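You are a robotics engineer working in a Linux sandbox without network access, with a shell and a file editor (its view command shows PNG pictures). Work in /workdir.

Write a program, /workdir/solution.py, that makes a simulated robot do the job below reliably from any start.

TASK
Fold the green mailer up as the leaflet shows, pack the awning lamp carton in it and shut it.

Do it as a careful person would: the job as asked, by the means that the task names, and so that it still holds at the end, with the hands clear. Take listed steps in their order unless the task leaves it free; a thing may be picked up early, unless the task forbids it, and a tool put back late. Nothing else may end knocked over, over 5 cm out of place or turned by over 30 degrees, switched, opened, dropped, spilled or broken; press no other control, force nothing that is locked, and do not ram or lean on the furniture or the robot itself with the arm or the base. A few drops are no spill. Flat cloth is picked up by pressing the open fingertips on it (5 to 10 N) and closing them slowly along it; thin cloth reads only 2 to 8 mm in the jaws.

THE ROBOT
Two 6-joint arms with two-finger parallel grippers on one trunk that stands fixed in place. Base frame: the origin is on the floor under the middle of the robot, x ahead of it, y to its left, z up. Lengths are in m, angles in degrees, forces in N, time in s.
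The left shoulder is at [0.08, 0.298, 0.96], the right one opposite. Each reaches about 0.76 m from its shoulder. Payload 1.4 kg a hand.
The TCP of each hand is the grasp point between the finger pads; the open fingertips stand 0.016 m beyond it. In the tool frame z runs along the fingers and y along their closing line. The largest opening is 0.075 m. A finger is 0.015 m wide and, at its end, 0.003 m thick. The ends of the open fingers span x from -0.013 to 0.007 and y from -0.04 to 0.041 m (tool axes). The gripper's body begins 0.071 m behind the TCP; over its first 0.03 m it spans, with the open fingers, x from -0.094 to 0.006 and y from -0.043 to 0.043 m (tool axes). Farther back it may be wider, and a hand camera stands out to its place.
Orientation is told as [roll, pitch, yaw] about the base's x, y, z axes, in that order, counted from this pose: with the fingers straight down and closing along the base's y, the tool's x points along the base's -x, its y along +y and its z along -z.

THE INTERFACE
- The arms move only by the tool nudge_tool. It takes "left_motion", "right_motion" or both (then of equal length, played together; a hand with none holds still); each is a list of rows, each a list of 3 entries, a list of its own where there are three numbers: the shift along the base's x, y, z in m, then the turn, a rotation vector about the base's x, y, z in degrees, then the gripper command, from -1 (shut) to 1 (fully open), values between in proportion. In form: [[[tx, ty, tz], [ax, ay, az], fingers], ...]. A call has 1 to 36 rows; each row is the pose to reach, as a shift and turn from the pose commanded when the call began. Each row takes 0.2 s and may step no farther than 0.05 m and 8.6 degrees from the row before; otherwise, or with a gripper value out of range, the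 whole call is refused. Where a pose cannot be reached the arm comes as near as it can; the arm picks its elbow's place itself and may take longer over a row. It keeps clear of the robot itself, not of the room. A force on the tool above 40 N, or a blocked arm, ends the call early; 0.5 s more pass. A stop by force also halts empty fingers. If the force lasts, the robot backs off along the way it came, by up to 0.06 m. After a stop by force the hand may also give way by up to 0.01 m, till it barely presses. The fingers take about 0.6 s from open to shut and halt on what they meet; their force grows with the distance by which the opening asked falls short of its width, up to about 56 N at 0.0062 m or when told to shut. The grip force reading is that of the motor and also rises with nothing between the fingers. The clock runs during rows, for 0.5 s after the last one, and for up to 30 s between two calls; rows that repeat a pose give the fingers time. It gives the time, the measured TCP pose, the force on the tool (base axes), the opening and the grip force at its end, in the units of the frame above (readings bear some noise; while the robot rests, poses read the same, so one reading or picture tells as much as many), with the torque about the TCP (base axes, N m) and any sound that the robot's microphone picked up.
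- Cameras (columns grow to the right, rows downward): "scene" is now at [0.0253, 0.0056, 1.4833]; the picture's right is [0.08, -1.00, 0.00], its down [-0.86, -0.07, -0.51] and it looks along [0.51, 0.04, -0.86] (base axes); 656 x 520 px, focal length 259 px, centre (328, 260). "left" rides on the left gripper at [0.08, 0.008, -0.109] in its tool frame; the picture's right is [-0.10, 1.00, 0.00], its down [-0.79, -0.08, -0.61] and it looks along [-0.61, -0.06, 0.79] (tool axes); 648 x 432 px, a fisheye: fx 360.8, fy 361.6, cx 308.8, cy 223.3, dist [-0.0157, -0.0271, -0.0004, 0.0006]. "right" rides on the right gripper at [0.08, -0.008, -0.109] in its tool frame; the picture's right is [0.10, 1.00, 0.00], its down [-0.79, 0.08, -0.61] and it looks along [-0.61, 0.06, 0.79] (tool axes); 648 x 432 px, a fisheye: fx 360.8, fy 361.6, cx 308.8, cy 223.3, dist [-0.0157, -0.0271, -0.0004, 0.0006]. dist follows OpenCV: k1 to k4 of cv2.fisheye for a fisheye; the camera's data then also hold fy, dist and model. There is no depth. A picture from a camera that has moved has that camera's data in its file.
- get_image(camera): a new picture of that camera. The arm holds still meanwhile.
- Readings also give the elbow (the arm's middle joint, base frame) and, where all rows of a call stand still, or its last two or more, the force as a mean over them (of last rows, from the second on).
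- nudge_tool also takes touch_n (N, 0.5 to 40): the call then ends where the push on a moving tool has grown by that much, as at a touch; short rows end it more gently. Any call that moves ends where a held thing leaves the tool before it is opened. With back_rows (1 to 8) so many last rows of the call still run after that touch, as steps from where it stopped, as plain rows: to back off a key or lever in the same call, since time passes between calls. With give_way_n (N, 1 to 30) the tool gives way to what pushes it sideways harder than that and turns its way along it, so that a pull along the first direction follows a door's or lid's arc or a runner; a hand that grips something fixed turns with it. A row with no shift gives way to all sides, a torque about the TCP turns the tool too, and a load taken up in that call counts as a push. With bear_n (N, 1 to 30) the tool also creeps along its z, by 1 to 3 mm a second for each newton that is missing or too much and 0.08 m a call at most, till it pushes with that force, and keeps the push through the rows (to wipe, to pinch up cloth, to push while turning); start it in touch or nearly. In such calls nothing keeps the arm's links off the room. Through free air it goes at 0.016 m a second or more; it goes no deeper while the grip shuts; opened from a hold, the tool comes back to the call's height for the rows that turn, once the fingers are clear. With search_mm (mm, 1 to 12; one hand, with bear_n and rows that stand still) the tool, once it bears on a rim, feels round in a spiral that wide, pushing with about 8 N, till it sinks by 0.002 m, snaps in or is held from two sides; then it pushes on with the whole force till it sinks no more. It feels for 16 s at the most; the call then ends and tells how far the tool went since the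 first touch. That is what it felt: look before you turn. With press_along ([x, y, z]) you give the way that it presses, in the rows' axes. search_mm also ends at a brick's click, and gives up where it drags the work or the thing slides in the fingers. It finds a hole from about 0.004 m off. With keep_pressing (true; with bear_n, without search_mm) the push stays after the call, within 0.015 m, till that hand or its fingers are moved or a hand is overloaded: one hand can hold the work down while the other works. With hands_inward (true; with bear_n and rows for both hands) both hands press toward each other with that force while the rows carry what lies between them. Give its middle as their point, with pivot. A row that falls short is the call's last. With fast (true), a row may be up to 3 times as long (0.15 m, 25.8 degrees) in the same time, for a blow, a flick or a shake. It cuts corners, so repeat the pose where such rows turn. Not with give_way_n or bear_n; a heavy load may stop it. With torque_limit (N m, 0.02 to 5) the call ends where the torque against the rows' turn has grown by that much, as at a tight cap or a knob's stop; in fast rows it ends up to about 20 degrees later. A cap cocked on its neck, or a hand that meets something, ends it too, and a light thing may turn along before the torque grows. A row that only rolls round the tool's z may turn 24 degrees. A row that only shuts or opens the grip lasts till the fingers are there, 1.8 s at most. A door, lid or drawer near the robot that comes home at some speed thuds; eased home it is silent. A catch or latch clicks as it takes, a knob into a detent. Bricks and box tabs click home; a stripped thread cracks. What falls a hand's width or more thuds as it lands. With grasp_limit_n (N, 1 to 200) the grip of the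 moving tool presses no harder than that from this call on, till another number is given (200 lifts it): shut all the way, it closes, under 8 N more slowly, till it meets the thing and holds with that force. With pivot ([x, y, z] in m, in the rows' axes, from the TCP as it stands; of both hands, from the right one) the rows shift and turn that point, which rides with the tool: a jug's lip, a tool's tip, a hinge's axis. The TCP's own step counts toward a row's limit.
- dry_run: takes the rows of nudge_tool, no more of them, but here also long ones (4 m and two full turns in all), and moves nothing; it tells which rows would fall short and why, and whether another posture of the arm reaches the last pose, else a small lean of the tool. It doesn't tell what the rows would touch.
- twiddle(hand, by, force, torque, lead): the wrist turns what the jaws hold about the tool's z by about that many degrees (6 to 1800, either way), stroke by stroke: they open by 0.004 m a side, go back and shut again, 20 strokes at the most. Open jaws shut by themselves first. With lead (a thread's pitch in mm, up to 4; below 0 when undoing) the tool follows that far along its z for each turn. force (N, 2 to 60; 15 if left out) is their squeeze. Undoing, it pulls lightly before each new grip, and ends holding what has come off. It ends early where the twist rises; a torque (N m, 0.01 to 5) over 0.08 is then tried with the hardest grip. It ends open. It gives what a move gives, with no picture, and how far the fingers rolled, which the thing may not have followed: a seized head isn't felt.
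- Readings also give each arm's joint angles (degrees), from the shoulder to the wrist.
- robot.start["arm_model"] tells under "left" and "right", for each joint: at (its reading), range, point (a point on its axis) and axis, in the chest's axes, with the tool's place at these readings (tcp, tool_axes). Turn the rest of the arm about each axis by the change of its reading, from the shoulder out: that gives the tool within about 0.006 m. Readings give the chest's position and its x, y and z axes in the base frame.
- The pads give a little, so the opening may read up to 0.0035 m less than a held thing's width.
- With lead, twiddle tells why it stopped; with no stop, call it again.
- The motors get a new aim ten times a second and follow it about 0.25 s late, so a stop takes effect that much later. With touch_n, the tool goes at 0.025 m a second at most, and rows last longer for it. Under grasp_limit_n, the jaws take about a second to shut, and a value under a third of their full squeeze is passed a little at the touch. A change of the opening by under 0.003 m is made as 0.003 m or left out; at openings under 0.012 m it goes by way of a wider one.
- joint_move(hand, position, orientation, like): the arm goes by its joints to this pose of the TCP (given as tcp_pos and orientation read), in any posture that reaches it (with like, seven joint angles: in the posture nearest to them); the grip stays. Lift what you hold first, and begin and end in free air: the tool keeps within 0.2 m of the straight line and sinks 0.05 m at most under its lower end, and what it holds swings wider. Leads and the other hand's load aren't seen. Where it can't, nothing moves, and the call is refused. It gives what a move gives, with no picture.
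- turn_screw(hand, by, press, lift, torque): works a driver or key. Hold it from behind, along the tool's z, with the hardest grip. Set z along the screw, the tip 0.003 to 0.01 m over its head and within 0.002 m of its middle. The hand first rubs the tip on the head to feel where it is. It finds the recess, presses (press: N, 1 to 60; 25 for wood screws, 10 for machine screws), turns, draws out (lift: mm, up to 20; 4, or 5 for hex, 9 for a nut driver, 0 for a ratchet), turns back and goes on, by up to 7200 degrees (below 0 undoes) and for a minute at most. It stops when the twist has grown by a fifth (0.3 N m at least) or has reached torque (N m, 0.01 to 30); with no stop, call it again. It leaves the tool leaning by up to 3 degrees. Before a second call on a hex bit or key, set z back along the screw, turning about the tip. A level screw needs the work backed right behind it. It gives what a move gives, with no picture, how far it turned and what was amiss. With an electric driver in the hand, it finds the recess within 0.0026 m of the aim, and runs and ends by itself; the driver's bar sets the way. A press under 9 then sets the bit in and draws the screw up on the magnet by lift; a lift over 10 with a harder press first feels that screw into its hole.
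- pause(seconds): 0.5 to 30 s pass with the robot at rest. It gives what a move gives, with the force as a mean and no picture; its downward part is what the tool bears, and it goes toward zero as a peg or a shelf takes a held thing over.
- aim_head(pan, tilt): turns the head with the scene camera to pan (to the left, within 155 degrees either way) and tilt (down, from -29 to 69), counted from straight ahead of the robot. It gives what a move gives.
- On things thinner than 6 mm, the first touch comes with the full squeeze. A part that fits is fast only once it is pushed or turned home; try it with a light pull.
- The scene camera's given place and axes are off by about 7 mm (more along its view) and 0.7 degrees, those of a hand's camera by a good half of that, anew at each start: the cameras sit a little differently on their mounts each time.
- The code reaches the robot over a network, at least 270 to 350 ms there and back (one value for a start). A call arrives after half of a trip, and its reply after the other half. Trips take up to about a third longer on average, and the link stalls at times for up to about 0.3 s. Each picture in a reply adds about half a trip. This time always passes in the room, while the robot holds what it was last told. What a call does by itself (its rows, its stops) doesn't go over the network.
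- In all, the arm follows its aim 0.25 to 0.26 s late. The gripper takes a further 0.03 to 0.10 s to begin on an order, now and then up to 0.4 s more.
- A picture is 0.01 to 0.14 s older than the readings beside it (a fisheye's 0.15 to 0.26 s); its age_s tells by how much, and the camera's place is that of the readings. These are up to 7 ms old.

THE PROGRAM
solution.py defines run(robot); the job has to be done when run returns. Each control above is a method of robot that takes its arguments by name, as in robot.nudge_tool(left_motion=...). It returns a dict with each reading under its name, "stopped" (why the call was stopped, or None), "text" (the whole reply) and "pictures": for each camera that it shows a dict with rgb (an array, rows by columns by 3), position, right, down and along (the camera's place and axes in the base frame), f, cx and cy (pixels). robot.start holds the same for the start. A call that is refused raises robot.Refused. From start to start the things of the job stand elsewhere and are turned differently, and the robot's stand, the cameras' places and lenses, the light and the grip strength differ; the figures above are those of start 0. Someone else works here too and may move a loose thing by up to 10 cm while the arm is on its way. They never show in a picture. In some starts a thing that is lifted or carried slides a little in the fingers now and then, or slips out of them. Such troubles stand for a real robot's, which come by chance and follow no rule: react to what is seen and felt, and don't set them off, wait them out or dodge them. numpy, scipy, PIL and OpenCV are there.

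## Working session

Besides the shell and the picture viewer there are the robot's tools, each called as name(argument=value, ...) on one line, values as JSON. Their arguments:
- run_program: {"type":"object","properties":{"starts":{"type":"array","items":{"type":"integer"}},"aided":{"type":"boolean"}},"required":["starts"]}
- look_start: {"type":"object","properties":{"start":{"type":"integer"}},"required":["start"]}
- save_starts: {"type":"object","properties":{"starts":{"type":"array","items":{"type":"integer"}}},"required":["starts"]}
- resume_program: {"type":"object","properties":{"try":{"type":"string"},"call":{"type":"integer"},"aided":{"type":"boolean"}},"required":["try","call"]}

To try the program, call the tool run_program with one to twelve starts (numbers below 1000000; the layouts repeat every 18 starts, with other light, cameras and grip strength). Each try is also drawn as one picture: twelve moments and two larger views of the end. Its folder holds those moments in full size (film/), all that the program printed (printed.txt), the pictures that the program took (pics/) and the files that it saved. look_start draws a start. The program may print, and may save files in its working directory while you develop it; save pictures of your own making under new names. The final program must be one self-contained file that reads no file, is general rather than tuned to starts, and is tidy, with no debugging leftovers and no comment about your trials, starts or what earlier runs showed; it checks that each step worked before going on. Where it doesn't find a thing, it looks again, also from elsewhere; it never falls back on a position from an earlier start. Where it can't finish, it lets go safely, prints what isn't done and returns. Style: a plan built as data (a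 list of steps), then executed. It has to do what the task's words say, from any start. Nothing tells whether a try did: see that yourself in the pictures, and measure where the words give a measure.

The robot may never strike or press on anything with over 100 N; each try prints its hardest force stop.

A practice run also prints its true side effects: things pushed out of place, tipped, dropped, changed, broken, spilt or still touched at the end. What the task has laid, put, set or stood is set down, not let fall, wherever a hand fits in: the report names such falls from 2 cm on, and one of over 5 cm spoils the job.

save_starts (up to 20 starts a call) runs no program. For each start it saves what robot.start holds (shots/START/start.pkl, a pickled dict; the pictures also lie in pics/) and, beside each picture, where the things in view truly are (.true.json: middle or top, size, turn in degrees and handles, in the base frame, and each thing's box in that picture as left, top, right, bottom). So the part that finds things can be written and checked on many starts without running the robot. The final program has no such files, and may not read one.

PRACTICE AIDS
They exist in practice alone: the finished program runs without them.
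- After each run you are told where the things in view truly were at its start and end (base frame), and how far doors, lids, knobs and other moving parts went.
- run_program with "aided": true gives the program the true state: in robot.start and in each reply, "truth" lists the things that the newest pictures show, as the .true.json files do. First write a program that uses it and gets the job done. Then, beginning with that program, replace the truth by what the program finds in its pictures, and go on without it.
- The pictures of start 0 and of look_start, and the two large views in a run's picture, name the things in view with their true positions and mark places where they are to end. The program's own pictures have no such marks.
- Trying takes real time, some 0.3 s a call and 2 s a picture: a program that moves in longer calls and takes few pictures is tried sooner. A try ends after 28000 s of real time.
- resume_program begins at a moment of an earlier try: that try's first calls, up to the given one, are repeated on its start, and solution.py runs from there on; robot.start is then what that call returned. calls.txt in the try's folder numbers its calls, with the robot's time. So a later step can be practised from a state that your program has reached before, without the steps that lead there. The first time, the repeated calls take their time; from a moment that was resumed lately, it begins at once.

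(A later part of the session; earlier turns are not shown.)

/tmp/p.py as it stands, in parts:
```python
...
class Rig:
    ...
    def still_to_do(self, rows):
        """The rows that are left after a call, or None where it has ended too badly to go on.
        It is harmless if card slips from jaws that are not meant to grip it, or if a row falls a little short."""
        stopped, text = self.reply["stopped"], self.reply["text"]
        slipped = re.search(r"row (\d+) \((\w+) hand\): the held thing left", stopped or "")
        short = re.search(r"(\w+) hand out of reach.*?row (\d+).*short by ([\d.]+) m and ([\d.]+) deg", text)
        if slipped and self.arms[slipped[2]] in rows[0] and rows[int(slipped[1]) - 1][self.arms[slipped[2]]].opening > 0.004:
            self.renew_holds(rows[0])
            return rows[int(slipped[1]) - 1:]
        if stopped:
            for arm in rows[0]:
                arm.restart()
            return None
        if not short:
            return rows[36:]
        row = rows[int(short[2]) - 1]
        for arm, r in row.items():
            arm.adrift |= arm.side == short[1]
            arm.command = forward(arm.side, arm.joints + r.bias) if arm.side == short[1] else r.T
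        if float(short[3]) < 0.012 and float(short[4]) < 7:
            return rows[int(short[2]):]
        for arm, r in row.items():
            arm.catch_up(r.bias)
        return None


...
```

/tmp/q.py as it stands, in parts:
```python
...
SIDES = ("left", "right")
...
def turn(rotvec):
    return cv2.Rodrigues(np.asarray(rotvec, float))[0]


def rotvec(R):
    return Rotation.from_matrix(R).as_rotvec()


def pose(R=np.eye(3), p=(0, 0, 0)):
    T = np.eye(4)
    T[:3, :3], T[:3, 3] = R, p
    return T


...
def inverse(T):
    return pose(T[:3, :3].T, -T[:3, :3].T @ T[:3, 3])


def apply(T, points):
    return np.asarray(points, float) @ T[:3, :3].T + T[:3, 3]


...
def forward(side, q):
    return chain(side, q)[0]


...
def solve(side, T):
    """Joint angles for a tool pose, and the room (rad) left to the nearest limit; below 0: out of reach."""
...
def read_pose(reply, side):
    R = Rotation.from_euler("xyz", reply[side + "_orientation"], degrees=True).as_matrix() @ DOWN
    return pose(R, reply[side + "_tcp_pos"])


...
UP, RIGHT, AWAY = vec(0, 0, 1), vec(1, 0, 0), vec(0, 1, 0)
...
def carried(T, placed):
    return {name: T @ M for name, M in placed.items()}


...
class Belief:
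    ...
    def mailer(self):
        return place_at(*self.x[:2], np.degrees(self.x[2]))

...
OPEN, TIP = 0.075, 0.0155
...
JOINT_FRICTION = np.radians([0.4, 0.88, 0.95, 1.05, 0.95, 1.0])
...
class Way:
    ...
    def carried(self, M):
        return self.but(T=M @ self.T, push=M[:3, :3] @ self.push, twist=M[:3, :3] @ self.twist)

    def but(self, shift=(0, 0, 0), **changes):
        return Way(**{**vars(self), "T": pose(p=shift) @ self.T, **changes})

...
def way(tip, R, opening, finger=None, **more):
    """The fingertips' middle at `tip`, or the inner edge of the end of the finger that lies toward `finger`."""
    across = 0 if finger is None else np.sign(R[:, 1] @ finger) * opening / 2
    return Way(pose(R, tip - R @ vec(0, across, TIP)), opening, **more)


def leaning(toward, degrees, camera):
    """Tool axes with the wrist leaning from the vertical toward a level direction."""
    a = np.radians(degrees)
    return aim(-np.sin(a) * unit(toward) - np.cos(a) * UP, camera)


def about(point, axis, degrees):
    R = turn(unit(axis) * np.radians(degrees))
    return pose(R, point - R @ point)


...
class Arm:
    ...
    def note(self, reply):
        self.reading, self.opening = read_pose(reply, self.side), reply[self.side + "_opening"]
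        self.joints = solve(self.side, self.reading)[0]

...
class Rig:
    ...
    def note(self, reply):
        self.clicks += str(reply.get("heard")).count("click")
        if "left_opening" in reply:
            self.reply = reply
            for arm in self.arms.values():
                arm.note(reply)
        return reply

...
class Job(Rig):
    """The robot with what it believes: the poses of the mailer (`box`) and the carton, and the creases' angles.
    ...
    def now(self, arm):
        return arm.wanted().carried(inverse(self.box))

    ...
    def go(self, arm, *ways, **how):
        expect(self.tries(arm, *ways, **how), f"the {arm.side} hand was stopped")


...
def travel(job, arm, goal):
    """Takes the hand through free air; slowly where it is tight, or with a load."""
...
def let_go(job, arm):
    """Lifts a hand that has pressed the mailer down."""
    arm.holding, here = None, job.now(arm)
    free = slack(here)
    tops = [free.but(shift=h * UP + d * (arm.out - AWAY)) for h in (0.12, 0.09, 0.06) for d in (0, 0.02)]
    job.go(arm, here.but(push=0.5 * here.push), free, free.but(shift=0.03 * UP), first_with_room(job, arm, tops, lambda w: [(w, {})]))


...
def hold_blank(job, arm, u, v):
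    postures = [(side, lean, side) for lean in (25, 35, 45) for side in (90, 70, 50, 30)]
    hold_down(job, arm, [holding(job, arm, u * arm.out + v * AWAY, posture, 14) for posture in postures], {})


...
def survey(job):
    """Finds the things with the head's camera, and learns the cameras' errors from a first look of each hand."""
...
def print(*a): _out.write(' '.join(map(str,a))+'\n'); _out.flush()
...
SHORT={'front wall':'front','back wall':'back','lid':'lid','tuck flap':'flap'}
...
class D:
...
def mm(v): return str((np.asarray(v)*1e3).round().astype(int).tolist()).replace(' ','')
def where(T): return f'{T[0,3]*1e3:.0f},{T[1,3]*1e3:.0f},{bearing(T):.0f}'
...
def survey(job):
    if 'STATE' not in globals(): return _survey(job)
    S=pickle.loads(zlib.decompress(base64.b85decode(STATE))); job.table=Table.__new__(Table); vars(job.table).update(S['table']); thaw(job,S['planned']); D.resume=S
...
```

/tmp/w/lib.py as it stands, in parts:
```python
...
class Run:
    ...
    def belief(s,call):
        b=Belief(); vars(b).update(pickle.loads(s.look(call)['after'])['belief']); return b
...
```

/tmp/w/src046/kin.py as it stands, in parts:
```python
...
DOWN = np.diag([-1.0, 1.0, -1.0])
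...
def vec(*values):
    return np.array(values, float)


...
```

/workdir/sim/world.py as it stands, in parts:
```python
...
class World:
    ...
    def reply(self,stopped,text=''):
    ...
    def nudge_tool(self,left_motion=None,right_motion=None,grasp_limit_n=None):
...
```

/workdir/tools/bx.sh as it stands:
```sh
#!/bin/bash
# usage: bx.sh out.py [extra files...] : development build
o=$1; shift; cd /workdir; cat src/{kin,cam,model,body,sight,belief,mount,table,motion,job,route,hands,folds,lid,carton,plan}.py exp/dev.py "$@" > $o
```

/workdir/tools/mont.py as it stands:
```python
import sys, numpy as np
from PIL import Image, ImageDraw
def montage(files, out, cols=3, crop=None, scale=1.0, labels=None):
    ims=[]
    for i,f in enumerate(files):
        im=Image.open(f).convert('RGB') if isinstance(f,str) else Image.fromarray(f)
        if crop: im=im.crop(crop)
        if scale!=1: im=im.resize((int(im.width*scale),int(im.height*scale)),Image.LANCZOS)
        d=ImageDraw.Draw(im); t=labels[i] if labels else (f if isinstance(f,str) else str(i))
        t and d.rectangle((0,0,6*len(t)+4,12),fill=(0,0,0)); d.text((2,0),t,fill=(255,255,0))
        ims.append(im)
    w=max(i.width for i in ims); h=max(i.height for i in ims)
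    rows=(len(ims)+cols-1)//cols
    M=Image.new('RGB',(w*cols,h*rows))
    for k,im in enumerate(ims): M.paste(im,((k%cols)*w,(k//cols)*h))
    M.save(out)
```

```bash
cd /workdir; cat exp/dev.py | cut -c1-260
```

```text
# ---- development wrapper
import sys,pickle,time,zlib,base64,traceback
np.set_printoptions(precision=4, suppress=True, linewidth=170)
_out=open('log.txt','w'); _print=print
def print(*a): _out.write(' '.join(map(str,a))+'\n'); _out.flush()
SIM=globals().get('SIM')
SHORT={'front wall':'front','back wall':'back','lid':'lid','tuck flap':'flap'}
for _s in SIDES:
    SHORT.update({_s+' front ear':_s+' front ear',_s+' back ear':_s+' back ear',_s+' outer wall':_s+' outer',_s+' wall top':_s+' top',_s+' inner wall':_s+' inner',_s+' lid wing':_s+' wing'})
ABBR={n:''.join(w[0] for w in n.split()).upper() if ' ' in n else n for n in PANELS}
class D:
    job=None; calls=0; box=None; carton=None; angles={}; tilt=(0,0); shown={}; log=[]; states={}; looks=[]; t=0; planned=None; plan=None; when={}; t0=time.time(); counts=[]; ctilt=0; stage=None
def observe(r):
    D.t=r.get('time_s',D.t)
    for t in r.get('truth') or []:
        n=t['name'][13:]
        if t['name']=='green mailer': D.box=pose(rz(np.radians(t['yaw'])),[t['centre'][0],t['centre'][1],0.74]); D.tilt=(t['tilt'],round(t['centre'][2]*1e3-741.5))
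        elif n in SHORT: D.angles[SHORT[n]]=t['now']; D.when[SHORT[n]]=D.calls
        elif 'carton' in t['name']: D.carton=pose(rz(np.radians(t['yaw'])),t['centre']); D.ctilt=t['tilt']
class Spy:
    def __init__(self,robot): self._r=robot; self.Refused=robot.Refused; self.start=robot.start; observe(robot.start)
    def __getattr__(self,name):
        def call(**kw):
            if D.t>globals().get('LIMIT',1500): raise KeyError('too long')
            r=getattr(self._r,name)(**kw); D.calls+=1; observe(r)
            extra=[l for l in r['text'].split('\n') if l.strip() and not l.startswith(('left_','right_','chest','head','time_s','stops so far','left joints','right joints'))]
            if extra and not r.get('pictures'): print('   TEXT',D.calls,' '.join(extra).replace('out of reach, approached as far as the arm can','SHORT').replace('; the commanded pose is now the measured one','')[:230])
            if not SIM: D.log.append(dict(call=D.calls,name=name,kw=kw,r={k:v for k,v in r.items() if k!='pictures'},want={s:(a.want,a.offset,a.push) for s,a in D.job.arms.items()}))
            return r
        return call
def mm(v): return str((np.asarray(v)*1e3).round().astype(int).tolist()).replace(' ','')
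def where(T): return f'{T[0,3]*1e3:.0f},{T[1,3]*1e3:.0f},{bearing(T):.0f}'
def trace(tag,*more):
    job=D.job; B=job.box if D.box is None else D.box; angles=D.angles or job.angle
    def tip(a): return apply(inverse(B)@(SIM.body(a.side+'T') if SIM else a.measured()),vec(0,0,TIP))
    text=' '.join(map(str,(tag,*more)))
    if tag=='option' and any(f.name=='carton_move' for f in traceback.extract_stack()): return
    if tag in('option','travel spare','plan','aside','packing'): return print('     ',text)
    print(('' if tag=='==' else '  ')+f"{text} [{D.calls}] {D.t:.0f}s @{where(B)}"+(f' tilt{D.tilt}' if D.tilt[0] or abs(D.tilt[1])>1 else ''),
          '' if tag=='==' else ' '.join(f"{s[0]}{mm(tip(a))}w{a.opening*1e3:.0f}" for s,a in job.arms.items() if tip(a)[2]<0.12 or a.opening<0.07),
          ' '.join(f'{ABBR[k]}={v:.0f}' for k,v in angles.items() if abs(v-D.shown.get(k,0))>2.5))
    if SIM and SIM.P.get('contacts'): print('      ',' '.join(f'{a}|{b}:{f:.1f}' for (a,b),f in sorted(SIM.contacts().items(),key=lambda x:-x[1])[:12] if f>0.4 and 'carton' not in a).replace('left','L').replace('right','R'))
    D.shown={k:v if abs(v-D.shown.get(k,0))>2.5 else D.shown.get(k,0) for k,v in angles.items()}
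    if SIM and SIM.P.get('film'): SIM.film.append((text[:28],SIM.shot(**SIM.P.get('view',{}))))
    if not SIM and tag in globals().get('PICS',()): [job.robot.get_image(camera=c) for c in ('scene','left','right')]
def freeze(job):
    return pickle.dumps(dict(arms={s:vars(a) for s,a in job.arms.items()},belief=vars(job.belief),mounts=job.mounts,places=job.places,clicks=job.clicks,calls=D.calls))
def thaw(job,st):
    st=pickle.loads(st)
    for s,a in job.arms.items(): vars(a).update(st['arms'][s])
    vars(job.belief).update(st['belief']); job.mounts,job.places,job.clicks,D.calls=st['mounts'],st['places'],st['clicks'],st['calls']; job.recall()
_init,_look,_absorb,_do_step,_make_plan,_survey,_run,_find=Job.__init__,Job.look,Belief.absorb,do_step,make_plan,survey,run,Job.find_again
def init(self,robot): D.job=self; _init(self,robot)
def absorb(self,view): n=_absorb(self,view); D.counts.append(n); return n
def look(self,*arms):
    D.counts=[]; before=freeze(self); c0=D.calls
    if SIM and SIM.P.get('blind'):
        self.pause(0.2); b=self.belief; b.ranges={}; b.unbent={}; b.x[:3]=*D.box[:2,3],np.radians(bearing(D.box)); b.x[3:6]=*D.carton[:2,3],np.radians(bearing(D.carton))
        for n,k in CREASE_AT.items():
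            if n not in b.fixed: b.x[k]=np.radians(D.angles[n])
        for a in arms: b.x[JOINTS_AT[a.side][0]]=solve(a.side,pose(p=SIM.rng.normal(0,SIM.P.get('err',0),3))@SIM.body(a.side+'T'))[0]-a.joints
        self.recall(); return True
    ok=_look(self,*arms); text=''
    D.looks.append(dict(call=c0,before=before,after=freeze(self),sides=[a.side for a in arms],box=D.box,carton=D.carton,angles=dict(D.angles),when=dict(D.when)))
    if D.box is not None:
        E=inverse(D.box)@self.box; text=f'box{mm(E[:2,3])}{bearing(E):+.0f} '
        if self.belief.carton_on_table and D.carton is not None: E=inverse(inverse(D.box)@D.carton)@inverse(self.box)@self.carton; text+=f'carton{mm(E[:2,3])}{(bearing(E)+90)%180-90:+.0f} '
        if SIM: text+=' '.join(a.side[0]+mm(apply(inverse(self.box)@a.measured(),TIP*UP)-apply(inverse(D.box)@SIM.body(a.side+'T'),TIP*UP)) for a in arms)+' '
        text+=' '.join(f'{ABBR[n]}:{self.angle[n]:.0f}/{v:.0f}' for n,v in D.angles.items() if abs(self.angle[n]-v)>4 and D.when[n]>c0)
    else: text=f'@{where(self.box)}'
    print('    look',c0,''.join(a.side[0] for a in arms),str(D.counts).replace(' ',''),text,'' if ok else 'MOVED'); return ok
Job.__init__,Job.look,Belief.absorb=init,look,absorb
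def survey(job):
    if 'STATE' not in globals(): return _survey(job)
    S=pickle.loads(zlib.decompress(base64.b85decode(STATE))); job.table=Table.__new__(Table); vars(job.table).update(S['table']); thaw(job,S['planned']); D.resume=S
def make_plan(job):
    D.planned=freeze(job); D.plan=_make_plan(job); D.index={id(s):(i,k) for i,(_,st) in enumerate(D.plan) for k,s in enumerate(st)}; D.full=list(D.plan); D.skip=None
    if 'STATE' in globals():
        i,k=globals().get('AT') or D.resume['at']; thaw(job,D.resume['state']); D.skip=[id(s) for s in D.plan[i][1][:k]]; del D.plan[:i]
    if SIM and 'upto' in SIM.P: D.plan[:]=[s for s in D.plan if D.full.index(s)<SIM.P['upto']]
    return D.plan
def do_step(job,step):
    if D.skip and id(step)==D.skip[0]: return D.skip.pop(0)
    i=D.full.index(D.plan[0]); k=[id(s) for s in D.full[i][1]].index(id(step)); first=all(at!=(i,k) for at,_ in D.states.values()); D.states.setdefault(D.calls,((i,k),freeze(job)))
    if k==0 and first and i!=D.stage: print('STAGE',i,D.plan[0][0])
    if SIM and k==0 and i!=D.stage and SIM.P.get('frm')!=i: pickle.dump(dict(world=SIM.snapshot(),table=vars(job.table),planned=D.planned,state=freeze(job),at=(i,0)),open(f'/tmp/snap/{SIM.number}_{i}.pkl','wb'))
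    D.stage=i
    return _do_step(job,step)
_recover=recover
def recover(job):
    trace('RECOVER'); D.recovered=getattr(D,'recovered',0)+1
    if D.recovered>(SIM.P.get('recover',9) if SIM else globals().get('RECOVERIES',4)): raise KeyError('too many failures')
    _recover(job)
def run(robot):
    if 'STATE' in globals(): globals()['fit_mount']=lambda *a: None; robot.start['pictures']={s:None for s in SIDES}; _V=View; globals()['View']=lambda p,*a: p and _V(p,*a)
    try: _run(Spy(robot))
    except Exception: print(traceback.format_exc()[-900:])
    job=D.job; B=job.box if D.box is None else D.box
    if D.carton is not None: print('END',' '.join(f'{ABBR[k]}={v:.0f}' for k,v in D.angles.items() if 'ear' not in k and 'top' not in k),'carton',mm((inverse(B)@D.carton)[:3,3]),round(bearing(inverse(B)@D.carton)),f'{D.t:.0f}s')
    if not SIM: pickle.dump(dict(log=D.log,states=D.states,looks=D.looks,planned=D.planned,table=job.table and vars(job.table)),open('log.pkl','wb')); print('real',round(time.time()-D.t0),'cpu',round(time.process_time()))
    return job
def why(job,arm,w,placed):
    other=job.other(arm); q,told=postures_of(job,arm,w); c=balls(arm.side,q,w.opening); r=BALL_RADIUS-WORKING; P=apply(inverse(job.box),c)
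    near=min((float((MAILER.clearance({n:M},P)-r).min()),ABBR[n],int((MAILER.clearance({n:M},P)-r).argmin())) for n,M in placed.items())
    return dict(q=np.degrees(told).round().astype(int).tolist(),body=round(body_clearance(arm.side,balls(arm.side,told,w.opening))*1e3),arm=round(arm_clearance(c,balls(other.side,other.joints+other.offset,other.opening))*1e3),leaf=round((job.table.from_leaflet
```

```bash
cd /workdir; cat > /tmp/w/t_fr.py <<'EOF'
exec(open('/tmp/w/lib.py').read())
import glob
for d in sorted(glob.glob('/workdir/runs/04[56]_start*')):
    name=d.split('/')[-1]
    try: R=Run(name)
    except Exception: continue
    out=[]
    for s in SIDES:
        rows=[]; prev=None
        for c in sorted(R.log):
            e=R.log[c]
            if e['name']!='nudge_tool': continue
            m=e['kw'].get(s+'_motion'); want,off,push=e['want'][s]
            if m and prev is not None and len(m)>=3 and len(m)<36 and not push.any() and not e['r']['stopped'] and 'out of reach' not in e['r']['text']:
                C=forward(s,prev); qs=[solve(s,pose(turn(np.radians(a))@C[:3,:3],C[:3,3]+t))[0] for t,a,g in m[-3:]]
                d1,d2=np.degrees(qs[2]-qs[1]),np.degrees(qs[1]-qs[0])
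                lead=np.where((np.abs(d1)>0.3)&(d1*d2>0),np.sign(d1),np.nan)
                res=np.degrees(solve(s,read_pose(e['r'],s))[0]-want)
                if forward(s,want)[2,3]>0.785 and np.abs(res).max()<3: rows.append((lead,res))
            prev=want
        L,E=np.array(rows).transpose(1,0,2)
        up=np.array([np.median(E[L[:,j]>0,j]) if (L[:,j]>0).sum()>1 else np.nan for j in range(6)]); dn=np.array([np.median(E[L[:,j]<0,j]) if (L[:,j]<0).sum()>1 else np.nan for j in range(6)])
        out.append(f"{s[0]} fr {np.degrees(JOINT_FRICTION)-(up-dn)/2} bias {(up+dn)/2}")
    print(name[-3:],int(name[-3:])%18,' '.join(out))
EOF
python3 /tmp/w/t_fr.py 2>&1 | sed 's/  */ /g'
```

```text
164 2 l fr [0.4 1. 0.9 2.1 1.4 1.2] bias [-0.1 -0.2 0.1 -0.6 -0.4 -0.2] r fr [0.3 1.2 1. 1.8 1.2 0.8] bias [ 0.1 0.2 0.2 -0.2 -0. -0. ]
165 3 l fr [0.2 1.4 0.8 1.3 2.2 1. ] bias [ 0. -0.1 0.5 -0.4 0.1 -0. ] r fr [nan 1.4 nan 1.2 nan 0.9] bias [ nan 0.4 nan -0.3 nan -0. ]
166 4 l fr [0.3 1.1 1.1 2.2 1.8 0.9] bias [ 0.1 -0.4 0.2 -0.3 -0.7 0.1] r fr [0.4 1.1 1.2 1.9 1.2 1. ] bias [ 0. 0.1 0.2 -0.3 0.1 -0.1]
170 8 l fr [0.3 1.1 0.8 1.9 1.4 1.2] bias [ 0.2 -0.1 0.6 -0.4 -0.2 0.2] r fr [0.3 1.3 1.5 1.4 1.2 1.1] bias [-0. 0.2 -0.3 -0.1 1.5 -0.2]
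171 9 l fr [0.3 1.1 0.9 1.7 1.2 0.9] bias [ 0.1 -0.3 0.2 -0.2 0.1 0.2] r fr [0.4 1.3 1. 1.8 0.9 1. ] bias [-0.1 0. 0. -0. 0.1 -0.2]
172 10 l fr [0.3 1.2 0.9 2. 1.2 1. ] bias [ 0. -0.1 0.2 -0.1 -0.1 0.1] r fr [0.4 1.4 1. 1.6 1.2 1. ] bias [ 0. -0.1 0.2 -0.3 0.2 -0.2]
173 11 l fr [0.3 1.1 0.9 2.1 1.4 1.1] bias [-0.1 0.1 -0.3 0.3 -0.2 -0.1] r fr [0.3 1.2 1. 2. 1. 0.8] bias [ 0. 0.1 0.2 -0.3 0.4 -0. ]
175 13 l fr [0.3 1. 1. 1.9 1.3 1. ] bias [ 0.1 -0.3 0.2 -0.6 -0.3 0. ] r fr [0.3 1.3 0.9 1.7 1.1 1. ] bias [ 0. 0.2 0.1 -0.2 0.2 -0.1]
176 14 l fr [0.4 1.2 0.9 1.8 1.2 1.1] bias [ 0. 0.1 0.1 -0.2 0. -0. ] r fr [0.4 1.3 1. 1.7 1. 0.9] bias [-0. 0.1 0.1 -0.1 0.2 -0.1]
177 15 l fr [0.3 1.1 0.9 2.1 1.6 1. ] bias [ 0. -0.2 0.3 -0.5 -0.5 0. ] r fr [0.3 1.2 0.9 1.9 1.1 0.9] bias [-0.1 -0.1 0.3 -0.3 0.1 -0.2]
178 16 l fr [0.5 1.3 1. 1.8 1.2 1.1] bias [ 0.1 -0.1 0.2 -0.4 -0.2 -0.1] r fr [0.4 0.9 1.2 2.1 1.3 0.8] bias [ 0. 0.1 0.2 -0.3 0.2 -0.3]
179 17 l fr [0.3 1.1 0.9 1.8 1.2 1.2] bias [-0.1 -0.3 0.3 -0.4 0. 0. ] r fr [0.4 1.4 1.2 2. 1.1 0.9] bias [-0.1 -0.4 1. -0.6 0.6 0.4]
180 0 l fr [0.3 1.3 1. 1.7 1.3 1. ] bias [ 0.1 -0.2 0.3 -0.5 -0.3 0. ] r fr [0.4 1.2 1.1 1.9 1.1 0.9] bias [ 0. 0. 0.1 -0. 0.3 -0. ]
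181 1 l fr [0.4 1.4 1.2 1.9 1.1 1. ] bias [ 0.1 0.1 0.2 -0.3 -0.1 0.1] r fr [0.2 1.2 0.9 2. 1.5 1. ] bias [-0. -0.2 -0. -0.3 0.3 0.1]
183 3 l fr [0.2 1.1 0.8 1.8 1.2 0.9] bias [ 0.1 -0.3 0.2 -0.4 0.1 0.1] r fr [0.5 1.2 1.2 1.9 1.2 0.9] bias [-0. 0. 0.2 -0.3 0.2 -0.1]
185 5 l fr [0.2 1. 0.9 1.9 1.3 1.1] bias [ 0.1 -0.1 0.1 -0.4 -0. -0.1] r fr [0.2 1.2 1. 1.8 1.1 0.8] bias [ 0.1 0.1 0.3 -0.4 0.2 -0.1]
186 6 l fr [0.3 1.2 1.1 2.1 1.2 1.2] bias [-0. -0. 0.1 -0.5 -0.3 -0.2] r fr [0.5 1.2 1. 1.6 1.4 0.9] bias [-0. 0. 0.1 -0.3 0.2 -0.1]
187 7 l fr [0.2 0.9 1. 2. 1.6 0.9] bias [-0. -0.3 0.2 -0.5 -0.5 -0.1] r fr [0.4 1.1 0.9 1.8 1. 0.8] bias [-0. 0.1 0.1 0.1 0.1 -0.2]
188 8 l fr [0.1 1.3 0.8 1.8 1.7 1.1] bias [ 0. 0.1 0.3 -0.1 -0.1 0. ] r fr [0.2 1.3 1.5 1.7 0.9 1. ] bias [-0.5 0.2 -0.8 -0.4 1.1 -0.2]
189 9 l fr [0.3 1. 0.8 1.9 1.2 1. ] bias [ 0.1 -0.3 0.2 -0.5 -0.1 -0.2] r fr [0.4 1.4 1. 1.6 1.1 1.2] bias [-0.1 0.1 -0. -0.3 0.2 0. ]
190 10 l fr [0.3 1.1 0.9 1.9 1.1 1. ] bias [-0.1 -0.1 0.1 -0.1 0. -0. ] r fr [0.4 1.4 1. 1.6 1.2 0.9] bias [-0. -0.1 0.2 -0.3 0.1 -0.3]
192 12 l fr [0.5 1.1 1. 1.9 1.3 1.2] bias [-0. -0.4 0.1 -0.5 -0.1 -0.1] r fr [0.3 1.2 0.8 2.1 1. 0.9] bias [ 0. 0.2 0.1 -0.2 0.1 -0.2]
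195 15 l fr [0.4 1.1 0.9 2.1 1.6 0.9] bias [ 0. -0.1 0.1 -0.4 -0.5 0.1] r fr [0.3 1.3 0.8 1.8 1.2 1. ] bias [ 0. 0.2 0. 0. 0.1 -0.1]
197 17 l fr [0.3 1. 0.9 1.9 1.6 1.4] bias [ 0.1 -0.2 0. -0.4 -0.3 -0.1] r fr [0.4 1.4 1.2 1.8 1.2 0.9] bias [ 0. 0. 0.1 -0.5 0.1 -0. ]
```

```bash
cd /workdir; cat > /tmp/w/t_w.py <<'EOF'
exec(open('/tmp/w/lib.py').read())
import sys,re,glob
for n in ('045_start170','045_start171','046_start188','046_start180','046_start192'):
    R=Run(n)
    txt=R.text[R.text.index('STAGE 10'):]
    for c in [int(x) for x in re.findall(r'turned \(.*?\[(\d+)\] \d+s',txt[:txt.index('STAGE 11')] if 'STAGE 11' in txt else txt)][:2]:
        s='left'
        p=[k for k in range(c-1,0,-1) if R.log[k]['name']=='nudge_tool'][0]
        for k in (p,c,c+1):
            want,off,push=R.log[k]['want'][s]; q=solve(s,read_pose(R.log[k]['r'],s))[0]; B=inverse(R.belief(k).mailer())
            tip=lambda q: apply(B@forward(s,q+off),TIP*UP)*1e3
            print(n[-3:],k,'want',tip(want).round(),'err',(tip(q)-tip(want)).round(),'q',np.degrees(q).round(),'dq',np.degrees(q-want),'off',np.degrees(off), 'push',B[:3,:3]@push)
EOF
python3 /tmp/w/t_w.py | sed 's/  */ /g'
```

```text
170 370 want [-171. 123. 139.] err [-5. -6. -5.] q [ 46. 54. 4. -13. 68. -48.] dq [ 1. 2. -0.5 3. 0.1 4.3] off [-4. -0.5 0.1 -3. -2.7 0. ] push [0. 0. 0.]
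170 373 want [-94. 51. 140.] err [ -2. -10. -8.] q [ 34. 35. 39. -57. 73. -74.] dq [0.7 2.8 0.2 2.3 1. 4.7] off [-3.9 -0.6 0.1 -3.4 -2.6 -0.5] push [3.1 0.6 0. ]
170 374 want [-63. 63. 140.] err [-6. -2. -7.] q [ 29. 33. 42. -77. 74. -95.] dq [ 1.3 2.1 0.6 -1.1 1.3 1.9] off [-3.9 -0.6 0.1 -3.4 -2.6 -0.5] push [0. 0. 0.]
171 344 want [-171. 127. 136.] err [-4. 1. 0.] q [ 41. 54. -1. -17. 64. -51.] dq [ 0.4 0.3 -1.5 1.4 -1.3 1.3] off [-0.3 -0.1 0.2 2.9 -1.4 -1.7] push [0. 0. 0.]
171 347 want [-94. 51. 140.] err [-4. -0. -2.] q [ 31. 33. 36. -59. 70. -73.] dq [ 0.8 1.3 -1.8 4.3 -0.7 3.9] off [-0.7 0.1 0.2 2.1 -1.4 -1.9] push [3.1 0.6 0. ]
171 348 want [-63. 63. 140.] err [-10. 2. -3.] q [ 26. 32. 38. -74. 71. -89.] dq [ 1.8 0.7 -1.6 5.2 -0.7 4.7] off [-0.7 0.1 0.2 2.1 -1.4 -1.9] push [0. 0. 0.]
188 366 want [-178. 122. 131.] err [-4. -5. -2.] q [ 45. 57. -2. -9. 66. -43.] dq [ 0.8 1.3 -0.5 2.3 -0.1 4.6] off [-3.7 -0.6 0.1 -2.7 -2.7 -0.2] push [0. 0. 0.]
188 369 want [-94. 51. 137.] err [ -1. -11. -7.] q [ 34. 37. 35. -50. 73. -68.] dq [ 0.4 3. -0.2 3.5 1.1 5.1] off [-4.1 -0.3 0.4 -2.9 -2.5 -0.4] push [3. 0.5 0. ]
188 370 want [-63. 63. 140.] err [-9. 1. -4.] q [ 29. 35. 36. -65. 74. -86.] dq [ 1.7 2.4 -1.2 2.7 1.6 4.2] off [-4.1 -0.3 0.4 -2.9 -2.5 -0.4] push [0. 0. 0.]
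188 374 want [-178. 111. 132.] err [-4. -2. -4.] q [ 45. 56. -1. -9. 66. -43.] dq [ 0.6 2.3 -1.9 3. -0.2 4.2] off [-4.3 -0.3 0.4 -2.5 -2.6 0.2] push [0. 0. 0.]
188 377 want [-94. 50. 137.] err [ -1. -9. -10.] q [ 33. 38. 33. -49. 72. -68.] dq [ 0.4 3.2 -0.8 3.9 0.1 5.1] off [-4.1 -0.3 0.4 -3. -2.4 -0.2] push [3. 0.5 0. ]
188 378 want [-63. 62. 140.] err [-9. -2. -6.] q [ 28. 35. 36. -66. 74. -86.] dq [ 1.8 2.5 -0.5 1.9 1.5 4.5] off [-4.1 -0.3 0.4 -3. -2.4 -0.2] push [0. 0. 0.]
180 337 want [-178. 124. 130.] err [-2. 1. 2.] q [ 43. 57. -6. -7. 61. -47.] dq [ 0.2 -0.5 -0.1 -0.1 -0.4 0.2] off [-2.3 0.1 -0.7 -3.6 1.3 -1.1] push [0. 0. 0.]
180 340 want [-94. 50. 137.] err [ 2. -4. -1.] q [ 32. 36. 34. -50. 69. -71.] dq [-0.3 0.3 1. -1. 1. -0.5] off [-2.5 -0.2 -0.6 -3.9 1.3 -1.6] push [3. 0.5 0. ]
180 341 want [-63. 62. 140.] err [-3. -0. -3.] q [ 27. 34. 36. -64. 69. -87.] dq [ 0.5 0.2 0.6 -0.9 -0.2 0. ] off [-2.5 -0.2 -0.6 -3.9 1.3 -1.6] push [0. 0. 0.]
192 354 want [-178. 124. 130.] err [-4. 0. 3.] q [ 42. 56. -3. -10. 63. -51.] dq [ 0.5 -0.9 0.2 -0.5 -0.5 0.9] off [-0.5 -0.1 -0.4 -1.7 -0.8 4.1] push [0. 0. 0.]
192 357 want [-94. 51. 137.] err [ 3. -3. -1.] q [ 31. 35. 35. -54. 71. -77.] dq [-0.4 0.3 0.9 -0.9 0.9 -0.8] off [-0.8 -0. -0.2 -1.5 -1.1 3.7] push [3. 0.5 0. ]
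192 358 want [-63. 63. 140.] err [-3. -2. -3.] q [ 26. 33. 36. -66. 71. -91.] dq [ 0.6 0.4 0. 1.3 -0.2 1.5] off [-0.8 -0. -0.2 -1.5 -1.1 3.7] push [0. 0. 0.]
```

```bash
cd /workdir; cat > /tmp/w/t_sync.py <<'EOF'
exec(open('/tmp/w/lib.py').read())
import glob,sys
allq=[]
for d in sorted(glob.glob('/workdir/runs/04[456]_start*')):
    name=d.split('/')[-1]
    try: R=Run(name)
    except Exception: continue
    for s in SIDES:
        seq=[]; ev=[]
        for c in sorted(R.log):
            e=R.log[c]
            if e['name']!='nudge_tool': continue
            if e['r']['stopped']: seq.append((c,'STOP:'+re.sub(r'.*?\((\w)\w+ hand\): the (\w+ \w+).*',r'\1 \2',e['r']['stopped'])+('' if s+'_motion' in e['kw'] else '(idle)'))); continue
            if s+' hand out of reach' in e['r']['text']: seq.append((c,'SHORT')); continue
            m=e['kw'].get(s+'_motion'); want,off,push=e['want'][s]
            if m and 3<=len(m)<36 and not push.any() and R.log.get(c+1,{}).get('name')=='get_image' and forward(s,want)[2,3]>0.77:
                dq=np.degrees(solve(s,read_pose(e['r'],s))[0]-want); seq.append((c,np.abs(dq).max())); 
        v=[x for c,x in seq if not isinstance(x,str)]
        if np.sum(np.array(v)>2.5)>1: print(name,s,' '.join(f'[{c} {x}]' if isinstance(x,str) else f'{x:.0f}' for c,x in seq))
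        else: allq+=v
print(len(allq),np.percentile(allq,[50,90,97,99,99.5,100]))
EOF
python3 /tmp/w/t_sync.py
```

```text
044_start145 right 0 0 2 1 3 2 1 1 1 1 1 2 2 1 1 1 2 0 2 1 5 0 2 1 1 1 1 1 1 1 1 0 1 1 0 1 1 1 0 0 0
044_start150 left 1 0 2 1 3 1 1 2 1 0 1 2 1 1 0 0 0 0 2 1 4 1 1 2 1 2 1 1 1 1 1 1 1 0 0 1 1 1 0
044_start155 left 0 0 1 1 4 1 1 2 1 2 1 2 1 1 0 0 2 1 2 2 7 [182 SHORT] 0 2 2 1 1 1 1 2 1 2 1 1 1 1 2 [436 STOP:l held thing] [438 STOP:l held thing] 1 2 1 1 1
044_start156 left 1 [17 STOP:r held thing(idle)] 1 2 0 3 1 1 1 1 1 1 2 1 2 1 1 2 0 3 1 3 2 1 2 1 0 2 1 2 1 1 0 0 1 1 1
044_start158 left 1 1 2 1 3 1 1 2 1 2 1 2 1 1 0 1 2 1 2 0 4 2 1 3 0 1 1 2 2 2 2 1 1 1 1 1 [436 STOP:r arm was(idle)] [490 SHORT] [491 SHORT] [494 STOP:l arm was(idle)] [532 SHORT] [533 SHORT]
044_start158 right 1 1 1 1 1 1 1 1 0 1 1 1 1 1 1 0 1 0 1 2 1 1 2 1 0 1 [436 STOP:r arm was] 2 1 1 4 2 [458 SHORT] 1 4 [466 SHORT] 3 2 2 [477 SHORT] [478 SHORT] 3 [488 SHORT] [493 SHORT] [494 STOP:l arm was] 3 [502 SHORT] [503 SHORT] [504 SHORT] [505 SHORT] [509 SHORT] [510 SHORT] [514 SHORT] [515 SHORT] [519 SHORT] [520 SHORT] [524 SHORT] [525 SHORT] [529 SHORT] 2 [535 SHORT] 1 [541 SHORT] [542 SHORT] [543 SHORT] [547 SHORT] 1 [552 SHORT] 0 [557 SHORT] 2 [561 SHORT] [562 SHORT] [566 SHORT] [567 SHORT] [568 SHORT] [569 SHORT]
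044_start160 right 1 [20 STOP:l force on(idle)] 1 1 1 1 1 1 1 1 1 0 1 1 1 1 2 1 1 1 1 2 1 4 [421 SHORT] 3 4 1 1 1 1 2 1 1 1 1 1 2 1 [482 SHORT] 1 2 0 1 1 1 1 1 1 1 1 1 1 [538 SHORT] [539 SHORT] [540 SHORT] [541 SHORT] [542 SHORT] [543 SHORT] [544 SHORT] [545 SHORT] [546 SHORT] [547 SHORT] [548 SHORT] 0 0 [557 SHORT] 0 1 [566 SHORT] [567 SHORT] 2 1 [575 SHORT] [576 SHORT] [577 SHORT] 1 0 [585 SHORT] [586 SHORT] 1 1 [594 SHORT] [595 SHORT] 1 [599 SHORT] [600 SHORT] [601 SHORT] 1 1 [609 SHORT] [610 SHORT]
045_start170 left 0 0 1 1 5 1 1 2 1 2 1 2 1 1 0 1 2 0 2 1 3 1 1 [189 STOP:r arm was(idle)] 2 1 2 2 2 2 1 1 2 2 1 4 4 2 2
045_start170 right 0 3 1 1 1 1 [189 STOP:r arm was] 1 2 1 1 2 4 3 1 4 4 2 1 4 2 2 2 2 2 1 2 2 2 2 2 2 4 2 3 2 3 2
045_start172 left 1 1 1 1 1 0 2 1 1 1 1 2 1 1 1 1 1 1 1 1 3 1 2 1 1 1 5 2 1 2 0 1 0 1 1 0 1 1 0 1 1 1 0 0 0 1 1 0 1 1
045_start173 left 0 1 1 1 4 2 1 1 1 1 1 2 1 1 1 0 2 1 1 1 6 1 2 2 1 1 1 1 2 3 2 1 1 1 1 1 1
045_start176 left 0 0 1 0 1 1 1 1 1 1 2 1 1 0 1 2 1 3 2 8 [166 SHORT] 0 1 2 1 1 1 1 1 1 1 1 1 1 1 1
045_start177 left 1 0 1 1 3 1 1 2 1 2 1 2 2 1 1 1 2 0 1 0 1 1 3 1 0 1 1 1 2 1 0 1 1 2 [451 STOP:l held thing] 2
045_start179 right 0 1 [16 STOP:r held thing] 1 0 1 [29 STOP:r force on] 1 [34 SHORT] [35 STOP:r force on] 2 1 1 2 3 1 1 2 2 1 2 2 1 3 2 1 2 1 3 1 1 3 2 1 1 2 3
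046_start186 left 0 1 1 1 4 1 1 2 0 2 1 2 1 1 1 1 2 1 2 0 3 2 1 2 1 0 1 1 1 3 1 0 1 1 1 0
046_start188 left 1 0 1 0 6 1 1 1 1 1 1 2 1 1 0 0 2 0 1 1 5 1 0 [188 STOP:r arm was(idle)] 2 1 2 2 2 2 1 1 4 2 1 5 4 4 4 4 4 4 5 4 4 4 4
046_start188 right 1 1 1 1 1 1 [188 STOP:r arm was] 1 2 1 3 3 5 4 1 5 5 1 3 2 1 5 1
046_start189 left 0 0 1 1 3 1 1 2 1 2 1 2 1 1 0 1 2 1 2 0 3 3 0 2 1 0 1 1 1 1 1 1 1 1 1 [414 STOP:l held thing] 1
046_start190 left 1 1 2 0 3 1 1 2 1 1 1 2 1 1 1 1 2 0 2 1 1 1 3 0 1 1 1 1 1 0 0 1 0 1 0 1
046_start192 left 0 1 1 0 3 1 1 1 1 1 1 1 1 1 1 1 2 1 2 1 4 2 1 2 1 0 1 1 1 1 1 1 1 2 0 1 1
046_start195 left 0 0 1 1 3 1 1 1 2 2 1 3 1 1 1 1 2 1 2 1 1 1 2 1 0 1 1 1 1 1 1 1 1 1 [409 STOP:r held thing(idle)] 1 0
1516 [0.8 1.7 2.2 2.6 3.5 5. ]
```

```bash
cd /workdir; cat > /tmp/w/t_sync2.py <<'EOF'
exec(open('/tmp/w/lib.py').read())
import glob,sys
tot=[]
for d in sorted(glob.glob('/workdir/runs/04[456]_start*')):
    name=d.split('/')[-1]
    try: R=Run(name)
    except Exception: continue
    for s in SIDES:
        segs=[[]]; ev=[]
        for c in sorted(R.log):
            e=R.log[c]
            if e['name']!='nudge_tool': continue
            if e['r']['stopped'] or s+' hand out of reach' in e['r']['text']:
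                ev.append(f'{c} '+(re.sub(r'.*?\((\w)\w+ hand\): the (\w+ \w+).*',r'\1 \2',e['r']['stopped'])+('' if s+'_motion' in e['kw'] else '(idle)') if e['r']['stopped'] else 'SHORT')); segs.append([]); continue
            m=e['kw'].get(s+'_motion'); want,off,push=e['want'][s]
            if m and 3<=len(m)<36 and not push.any() and R.log.get(c+1,{}).get('name')=='get_image' and forward(s,want)[2,3]>0.77:
                W,M=forward(s,want),read_pose(e['r'],s); segs[-1].append(np.r_[(M-W)[:3,3]*1e3,np.degrees(rotvec(W[:3,:3].T@M[:3,:3]))])
        if len(segs)==1: tot.append(np.array(segs[0]))
        for k,g in enumerate(segs):
            if k and len(g)>=5: print(name[-3:],s[0],ev[k-1],len(g),np.median(g,0))
print('healthy medians sd',np.std([np.median(g,0) for g in tot],0),'mean',np.mean(np.vstack(tot),0),'sample sd',np.std(np.vstack(tot),0))
EOF
python3 /tmp/w/t_sync2.py
```

```text
155 l 182 SHORT 15 [-1.5  1.8 -3.  -0.   0.7 -0.2]
155 l 438 l held thing 5 [-1.3  0.6 -1.3 -0.5 -0.1  0.1]
155 r 438 l held thing 8 [-1.8 -0.1  0.9 -0.2 -0.1 -0.2]
156 l 17 r held thing(idle) 35 [ 0.1  0.3  0.4 -0.4 -0.3  0.2]
156 r 17 r held thing 25 [-0.9 -0.9 -1.   0.1  0.2  0.3]
158 r 436 r arm was 5 [-3.  -3.4 -2.5  0.9  0.6 -1.3]
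160 l 20 l force on 34 [-1.4 -0.8 -1.1  0.  -0.1  0. ]
160 r 20 l force on(idle) 22 [-0.2  1.1 -1.3  0.1  0.2 -0.1]
160 r 421 SHORT 14 [-0.9 -1.  -5.4 -0.4  0.4 -0.2]
160 r 482 SHORT 13 [ 0.6  2.2  1.4  0.2 -0.4 -0.6]
170 l 189 r arm was(idle) 15 [-5.1  1.6 -4.7 -0.4  1.2 -0.2]
170 r 189 r arm was 31 [ 8.3 -1.   0.7  1.9  0.3 -0.2]
171 l 295 l force on 7 [-0.5  5.9  0.2 -0.4 -0.4  0.8]
171 r 295 l force on(idle) 12 [-0.1 -0.7 -2.2  0.1  0.3  0.1]
176 l 166 SHORT 15 [-1.2  0.9 -2.7  0.2  0.6 -0.2]
179 l 35 r force on(idle) 34 [-0.2  0.3  1.4 -0.1 -0.2  0.2]
179 r 35 r force on 27 [-0.4 -2.  -1.5  0.9 -0.1  0.6]
188 l 188 r arm was(idle) 23 [-3.8  2.7 -3.4 -0.5  1.   0.2]
188 r 188 r arm was 16 [ 7.5 -1.2  4.3  1.4  0.1 -0.1]
195 r 409 r held thing 8 [-1.1  0.2 -0.9  0.4  0.5 -0.3]
healthy medians sd [0.5 0.4 1.1 0.1 0.1 0.1] mean [-0.2 -0.5 -0.1  0.2 -0.1  0. ] sample sd [3.4 2.9 4.8 0.8 0.8 0.5]
```

```bash
cd /workdir; grep -n -A8 "def read_pose" src/kin.py
cat > /tmp/t_jm.py <<'EOF'

from scipy.spatial.transform import Rotation
def angles_of(R):
    return Rotation.from_matrix(R @ DOWN.T).as_euler("xyz", degrees=True).tolist()
def _run(robot):
    job=Job(robot); survey(job); L,Rr=job.arms['left'],job.arms['right']
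    def err(a):
        W,M=forward(a.side,a.want),a.reading; return np.r_[(M-W)[:3,3]*1e3,np.degrees(rotvec(W[:3,:3].T@M[:3,:3]))]
    def probe(a,tag):
        here=job.now(a); E=[]
        for d in (vec(1,1,1),vec(-1,-1,-1),vec(1,-1,1),vec(-1,1,-1)):
            job.go(a,here.but(shift=0.025*d).carried(about(here.T[:3,3],vec(1,1,1)*d[0],6)),here,step=0.015); E.append(err(a))
        print(tag,'mean err',np.mean(E,0).round(1))
    def sync(a):
        t=D.t; before=a.reading
        r=job.note(robot.joint_move(hand=a.side,position=a.command[:3,3].tolist(),orientation=angles_of(a.command[:3,:3]),like=job.reply[a.side+'_joint angles']))
        print('sync',round(D.t-t,1),'s moved',mm((a.reading-before)[:3,3]),'to cmd',mm((a.reading-a.command)[:3,3]),r['stopped'],r['right_wrist_force'],r['text'][:200].replace('\n','|'))
    print(angles_of(L.reading[:3,:3]),job.reply['left_orientation'])
    hold_blank(job,Rr,0.05,-0.03); print('force',job.reply['right_wrist_force'])
    probe(L,'healthy')
    job.note(robot.nudge_tool(left_motion=[[[0.008,-0.006,0.008],[2,0,1],1]])); probe(L,'spoilt'); print('force',job.reply['right_wrist_force'])
    sync(L); probe(L,'synced'); print('force',job.reply['right_wrist_force'])
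    sync(L); probe(L,'again')
    travel(job,L,way(0.2*L.out+0.05*UP,leaning(L.out,45,-AWAY),0)); probe(L,'low healthy')
    job.note(robot.nudge_tool(left_motion=[[[-0.006,0.006,0.005],[0,2,1],-1]])); sync(L); probe(L,'low synced'); print('force',job.reply['right_wrist_force'], L.opening)
    let_go(job,Rr)
EOF
grep -n "DOWN" src/*.py | head -3
```

```text
125:def read_pose(reply, side):
126-    R = Rotation.from_euler("xyz", reply[side + "_orientation"], degrees=True).as_matrix() @ DOWN
127-    return pose(R, reply[side + "_tcp_pos"])
128-
129-
130-def aim(pointing, back):
131-    """Tool axes: z along `pointing`, x (the camera's side) as near to `back` as can be."""
132-    z = unit(pointing)
133-    x = unit(np.asarray(back, float) - np.dot(back, z) * z)
src/kin.py:12:DOWN = np.diag([-1.0, 1.0, -1.0])
src/kin.py:87:    R5 = R4 @ rz(-q[5]) @ DOWN
src/kin.py:110:    M = rz(-yaw) @ T[:3, :3] @ DOWN
```

```bash
cd /workdir; cp solution.py /tmp/w/solution046.py; sed -i '/^from scipy.spatial.transform import Rotation/d' /tmp/t_jm.py; tools/bx.sh solution.py /tmp/t_jm.py; python3 -c "import ast;ast.parse(open('solution.py').read())"
```

```text
(no output)
```

run_program(starts=[0], aided=true)

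```text
start 0: the program ran to its end; ended at 95 s after 49 calls; force stops 0; side effects: none; picture: runs/047_start0/film.png
truly, at the start (base frame, m): green mailer middle [0.394, 0.272, 0.741], turned -82.0 degrees; awning lamp carton middle [0.582, -0.269, 0.756], turned -59.0 degrees; green mailer inside top [0.398, 0.273, 0.743], turned -82.0 degrees; green mailer front wall middle [0.297, 0.259, 0.741], turned to 0.0 degrees (shut 90.0, open 0.0); green mailer left front ear middle [0.279, 0.393, 0.741], turned to -0.0 degrees (shut 90.0, open 0.0); green mailer right front ear middle [0.316, 0.125, 0.741], turned to -0.0 degrees (shut 90.0, open 0.0); green mailer left outer wall middle [0.374, 0.411, 0.741], turned to 0.0 degrees (shut 90.0, open 0.0); green mailer left wall top middle [0.37, 0.445, 0.741], turned to 0.0 degrees (shut 90.0, open 0.0); green mailer right outer wall middle [0.413, 0.134, 0.741], turned to 0.0 degrees (shut 90.0, open 0.0); green mailer back wall middle [0.491, 0.286, 0.741], turned to -0.0 degrees (shut 90.0, open 0.0); green mailer left inner wall middle [0.365, 0.479, 0.741], turned to 0.0 degrees (shut 90.0, open 0.0); green mailer right wall top middle [0.418, 0.099, 0.741], turned to 0.0 degrees (shut 90.0, open 0.0); green mailer left back ear middle [0.471, 0.419, 0.741], turned to 0.0 degrees (shut 90.0, open 0.0); green mailer right inner wall middle [0.422, 0.065, 0.741], turned to 0.0 degrees (shut 90.0, open 0.0); drill bit middle [0.515, -0.16, 0.743], turned -7.0 degrees; green mailer right back ear middle [0.508, 0.152, 0.741], turned to 0.0 degrees (shut 90.0, open 0.0)
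truly, at the end (base frame, m): green mailer middle [0.386, 0.273, 0.741], turned -78.0 degrees; awning lamp carton middle [0.582, -0.269, 0.756], turned -59.0 degrees; green mailer inside top [0.39, 0.274, 0.743], turned -78.0 degrees; green mailer left inner wall middle [0.341, 0.477, 0.742], turned to -0.0 degrees (shut 90.0, open 0.0); green mailer left wall top middle [0.349, 0.444, 0.742], turned to -0.1 degrees (shut 90.0, open 0.0); green mailer left outer wall middle [0.356, 0.41, 0.742], turned to 0.1 degrees (shut 90.0, open 0.0); green mailer left back ear middle [0.452, 0.425, 0.742], turned to 0.0 degrees (shut 90.0, open 0.0); green mailer left front ear middle [0.263, 0.384, 0.742], turned to 0.0 degrees (shut 90.0, open 0.0); green mailer front wall middle [0.291, 0.252, 0.742], turned to 0.0 degrees (shut 90.0, open 0.0); green mailer right outer wall middle [0.417, 0.136, 0.742], turned to 0.0 degrees (shut 90.0, open 0.0); green mailer right front ear middle [0.321, 0.12, 0.742], turned to 0.0 degrees (shut 90.0, open 0.0); green mailer right wall top middle [0.424, 0.102, 0.742], turned to -0.0 degrees (shut 90.0, open 0.0); green mailer back wall middle [0.482, 0.294, 0.742], turned to 0.0 degrees (shut 90.0, open 0.0); green mailer left lid wing middle [0.552, 0.433, 0.742], turned to 0.0 degrees (shut 90.0, open 0.0); green mailer right back ear middle [0.51, 0.162, 0.742], turned to 0.0 degrees (shut 90.0, open 0.0); green mailer right inner wall middle [0.431, 0.069, 0.742], turned to -0.0 degrees (shut 90.0, open 0.0)
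truly, parts that move: green mailer front wall turns from 90 (shut) to 0 (open) degrees: 0 at the start, 0 to 0 on the way, 0 at the end; green mailer left front ear turns from 90 (shut) to 0 (open) degrees: -0 at the start, -0 to -0 on the way, 0 at the end; green mailer right front ear turns from 90 (shut) to 0 (open) degrees: -0 at the start, -0 to -0 on the way, 0 at the end; green mailer left outer wall turns from 90 (shut) to 0 (open) degrees: 0 at the start, 0 to 0.1 on the way, 0.1 at the end; green mailer left wall top turns from 90 (shut) to 0 (open) degrees: 0 at the start, -0.1 to 0 on the way, -0.1 at the end; green mailer right outer wall turns from 90 (shut) to 0 (open) degrees: 0 at the start, 0 to 0 on the way, 0 at the end; green mailer back wall turns from 90 (shut) to 0 (open) degrees: -0 at the start, -0 to -0 on the way, 0 at the end; green mailer left inner wall turns from 90 (shut) to 0 (open) degrees: 0 at the start, 0 to 0 on the way, -0 at the end
```

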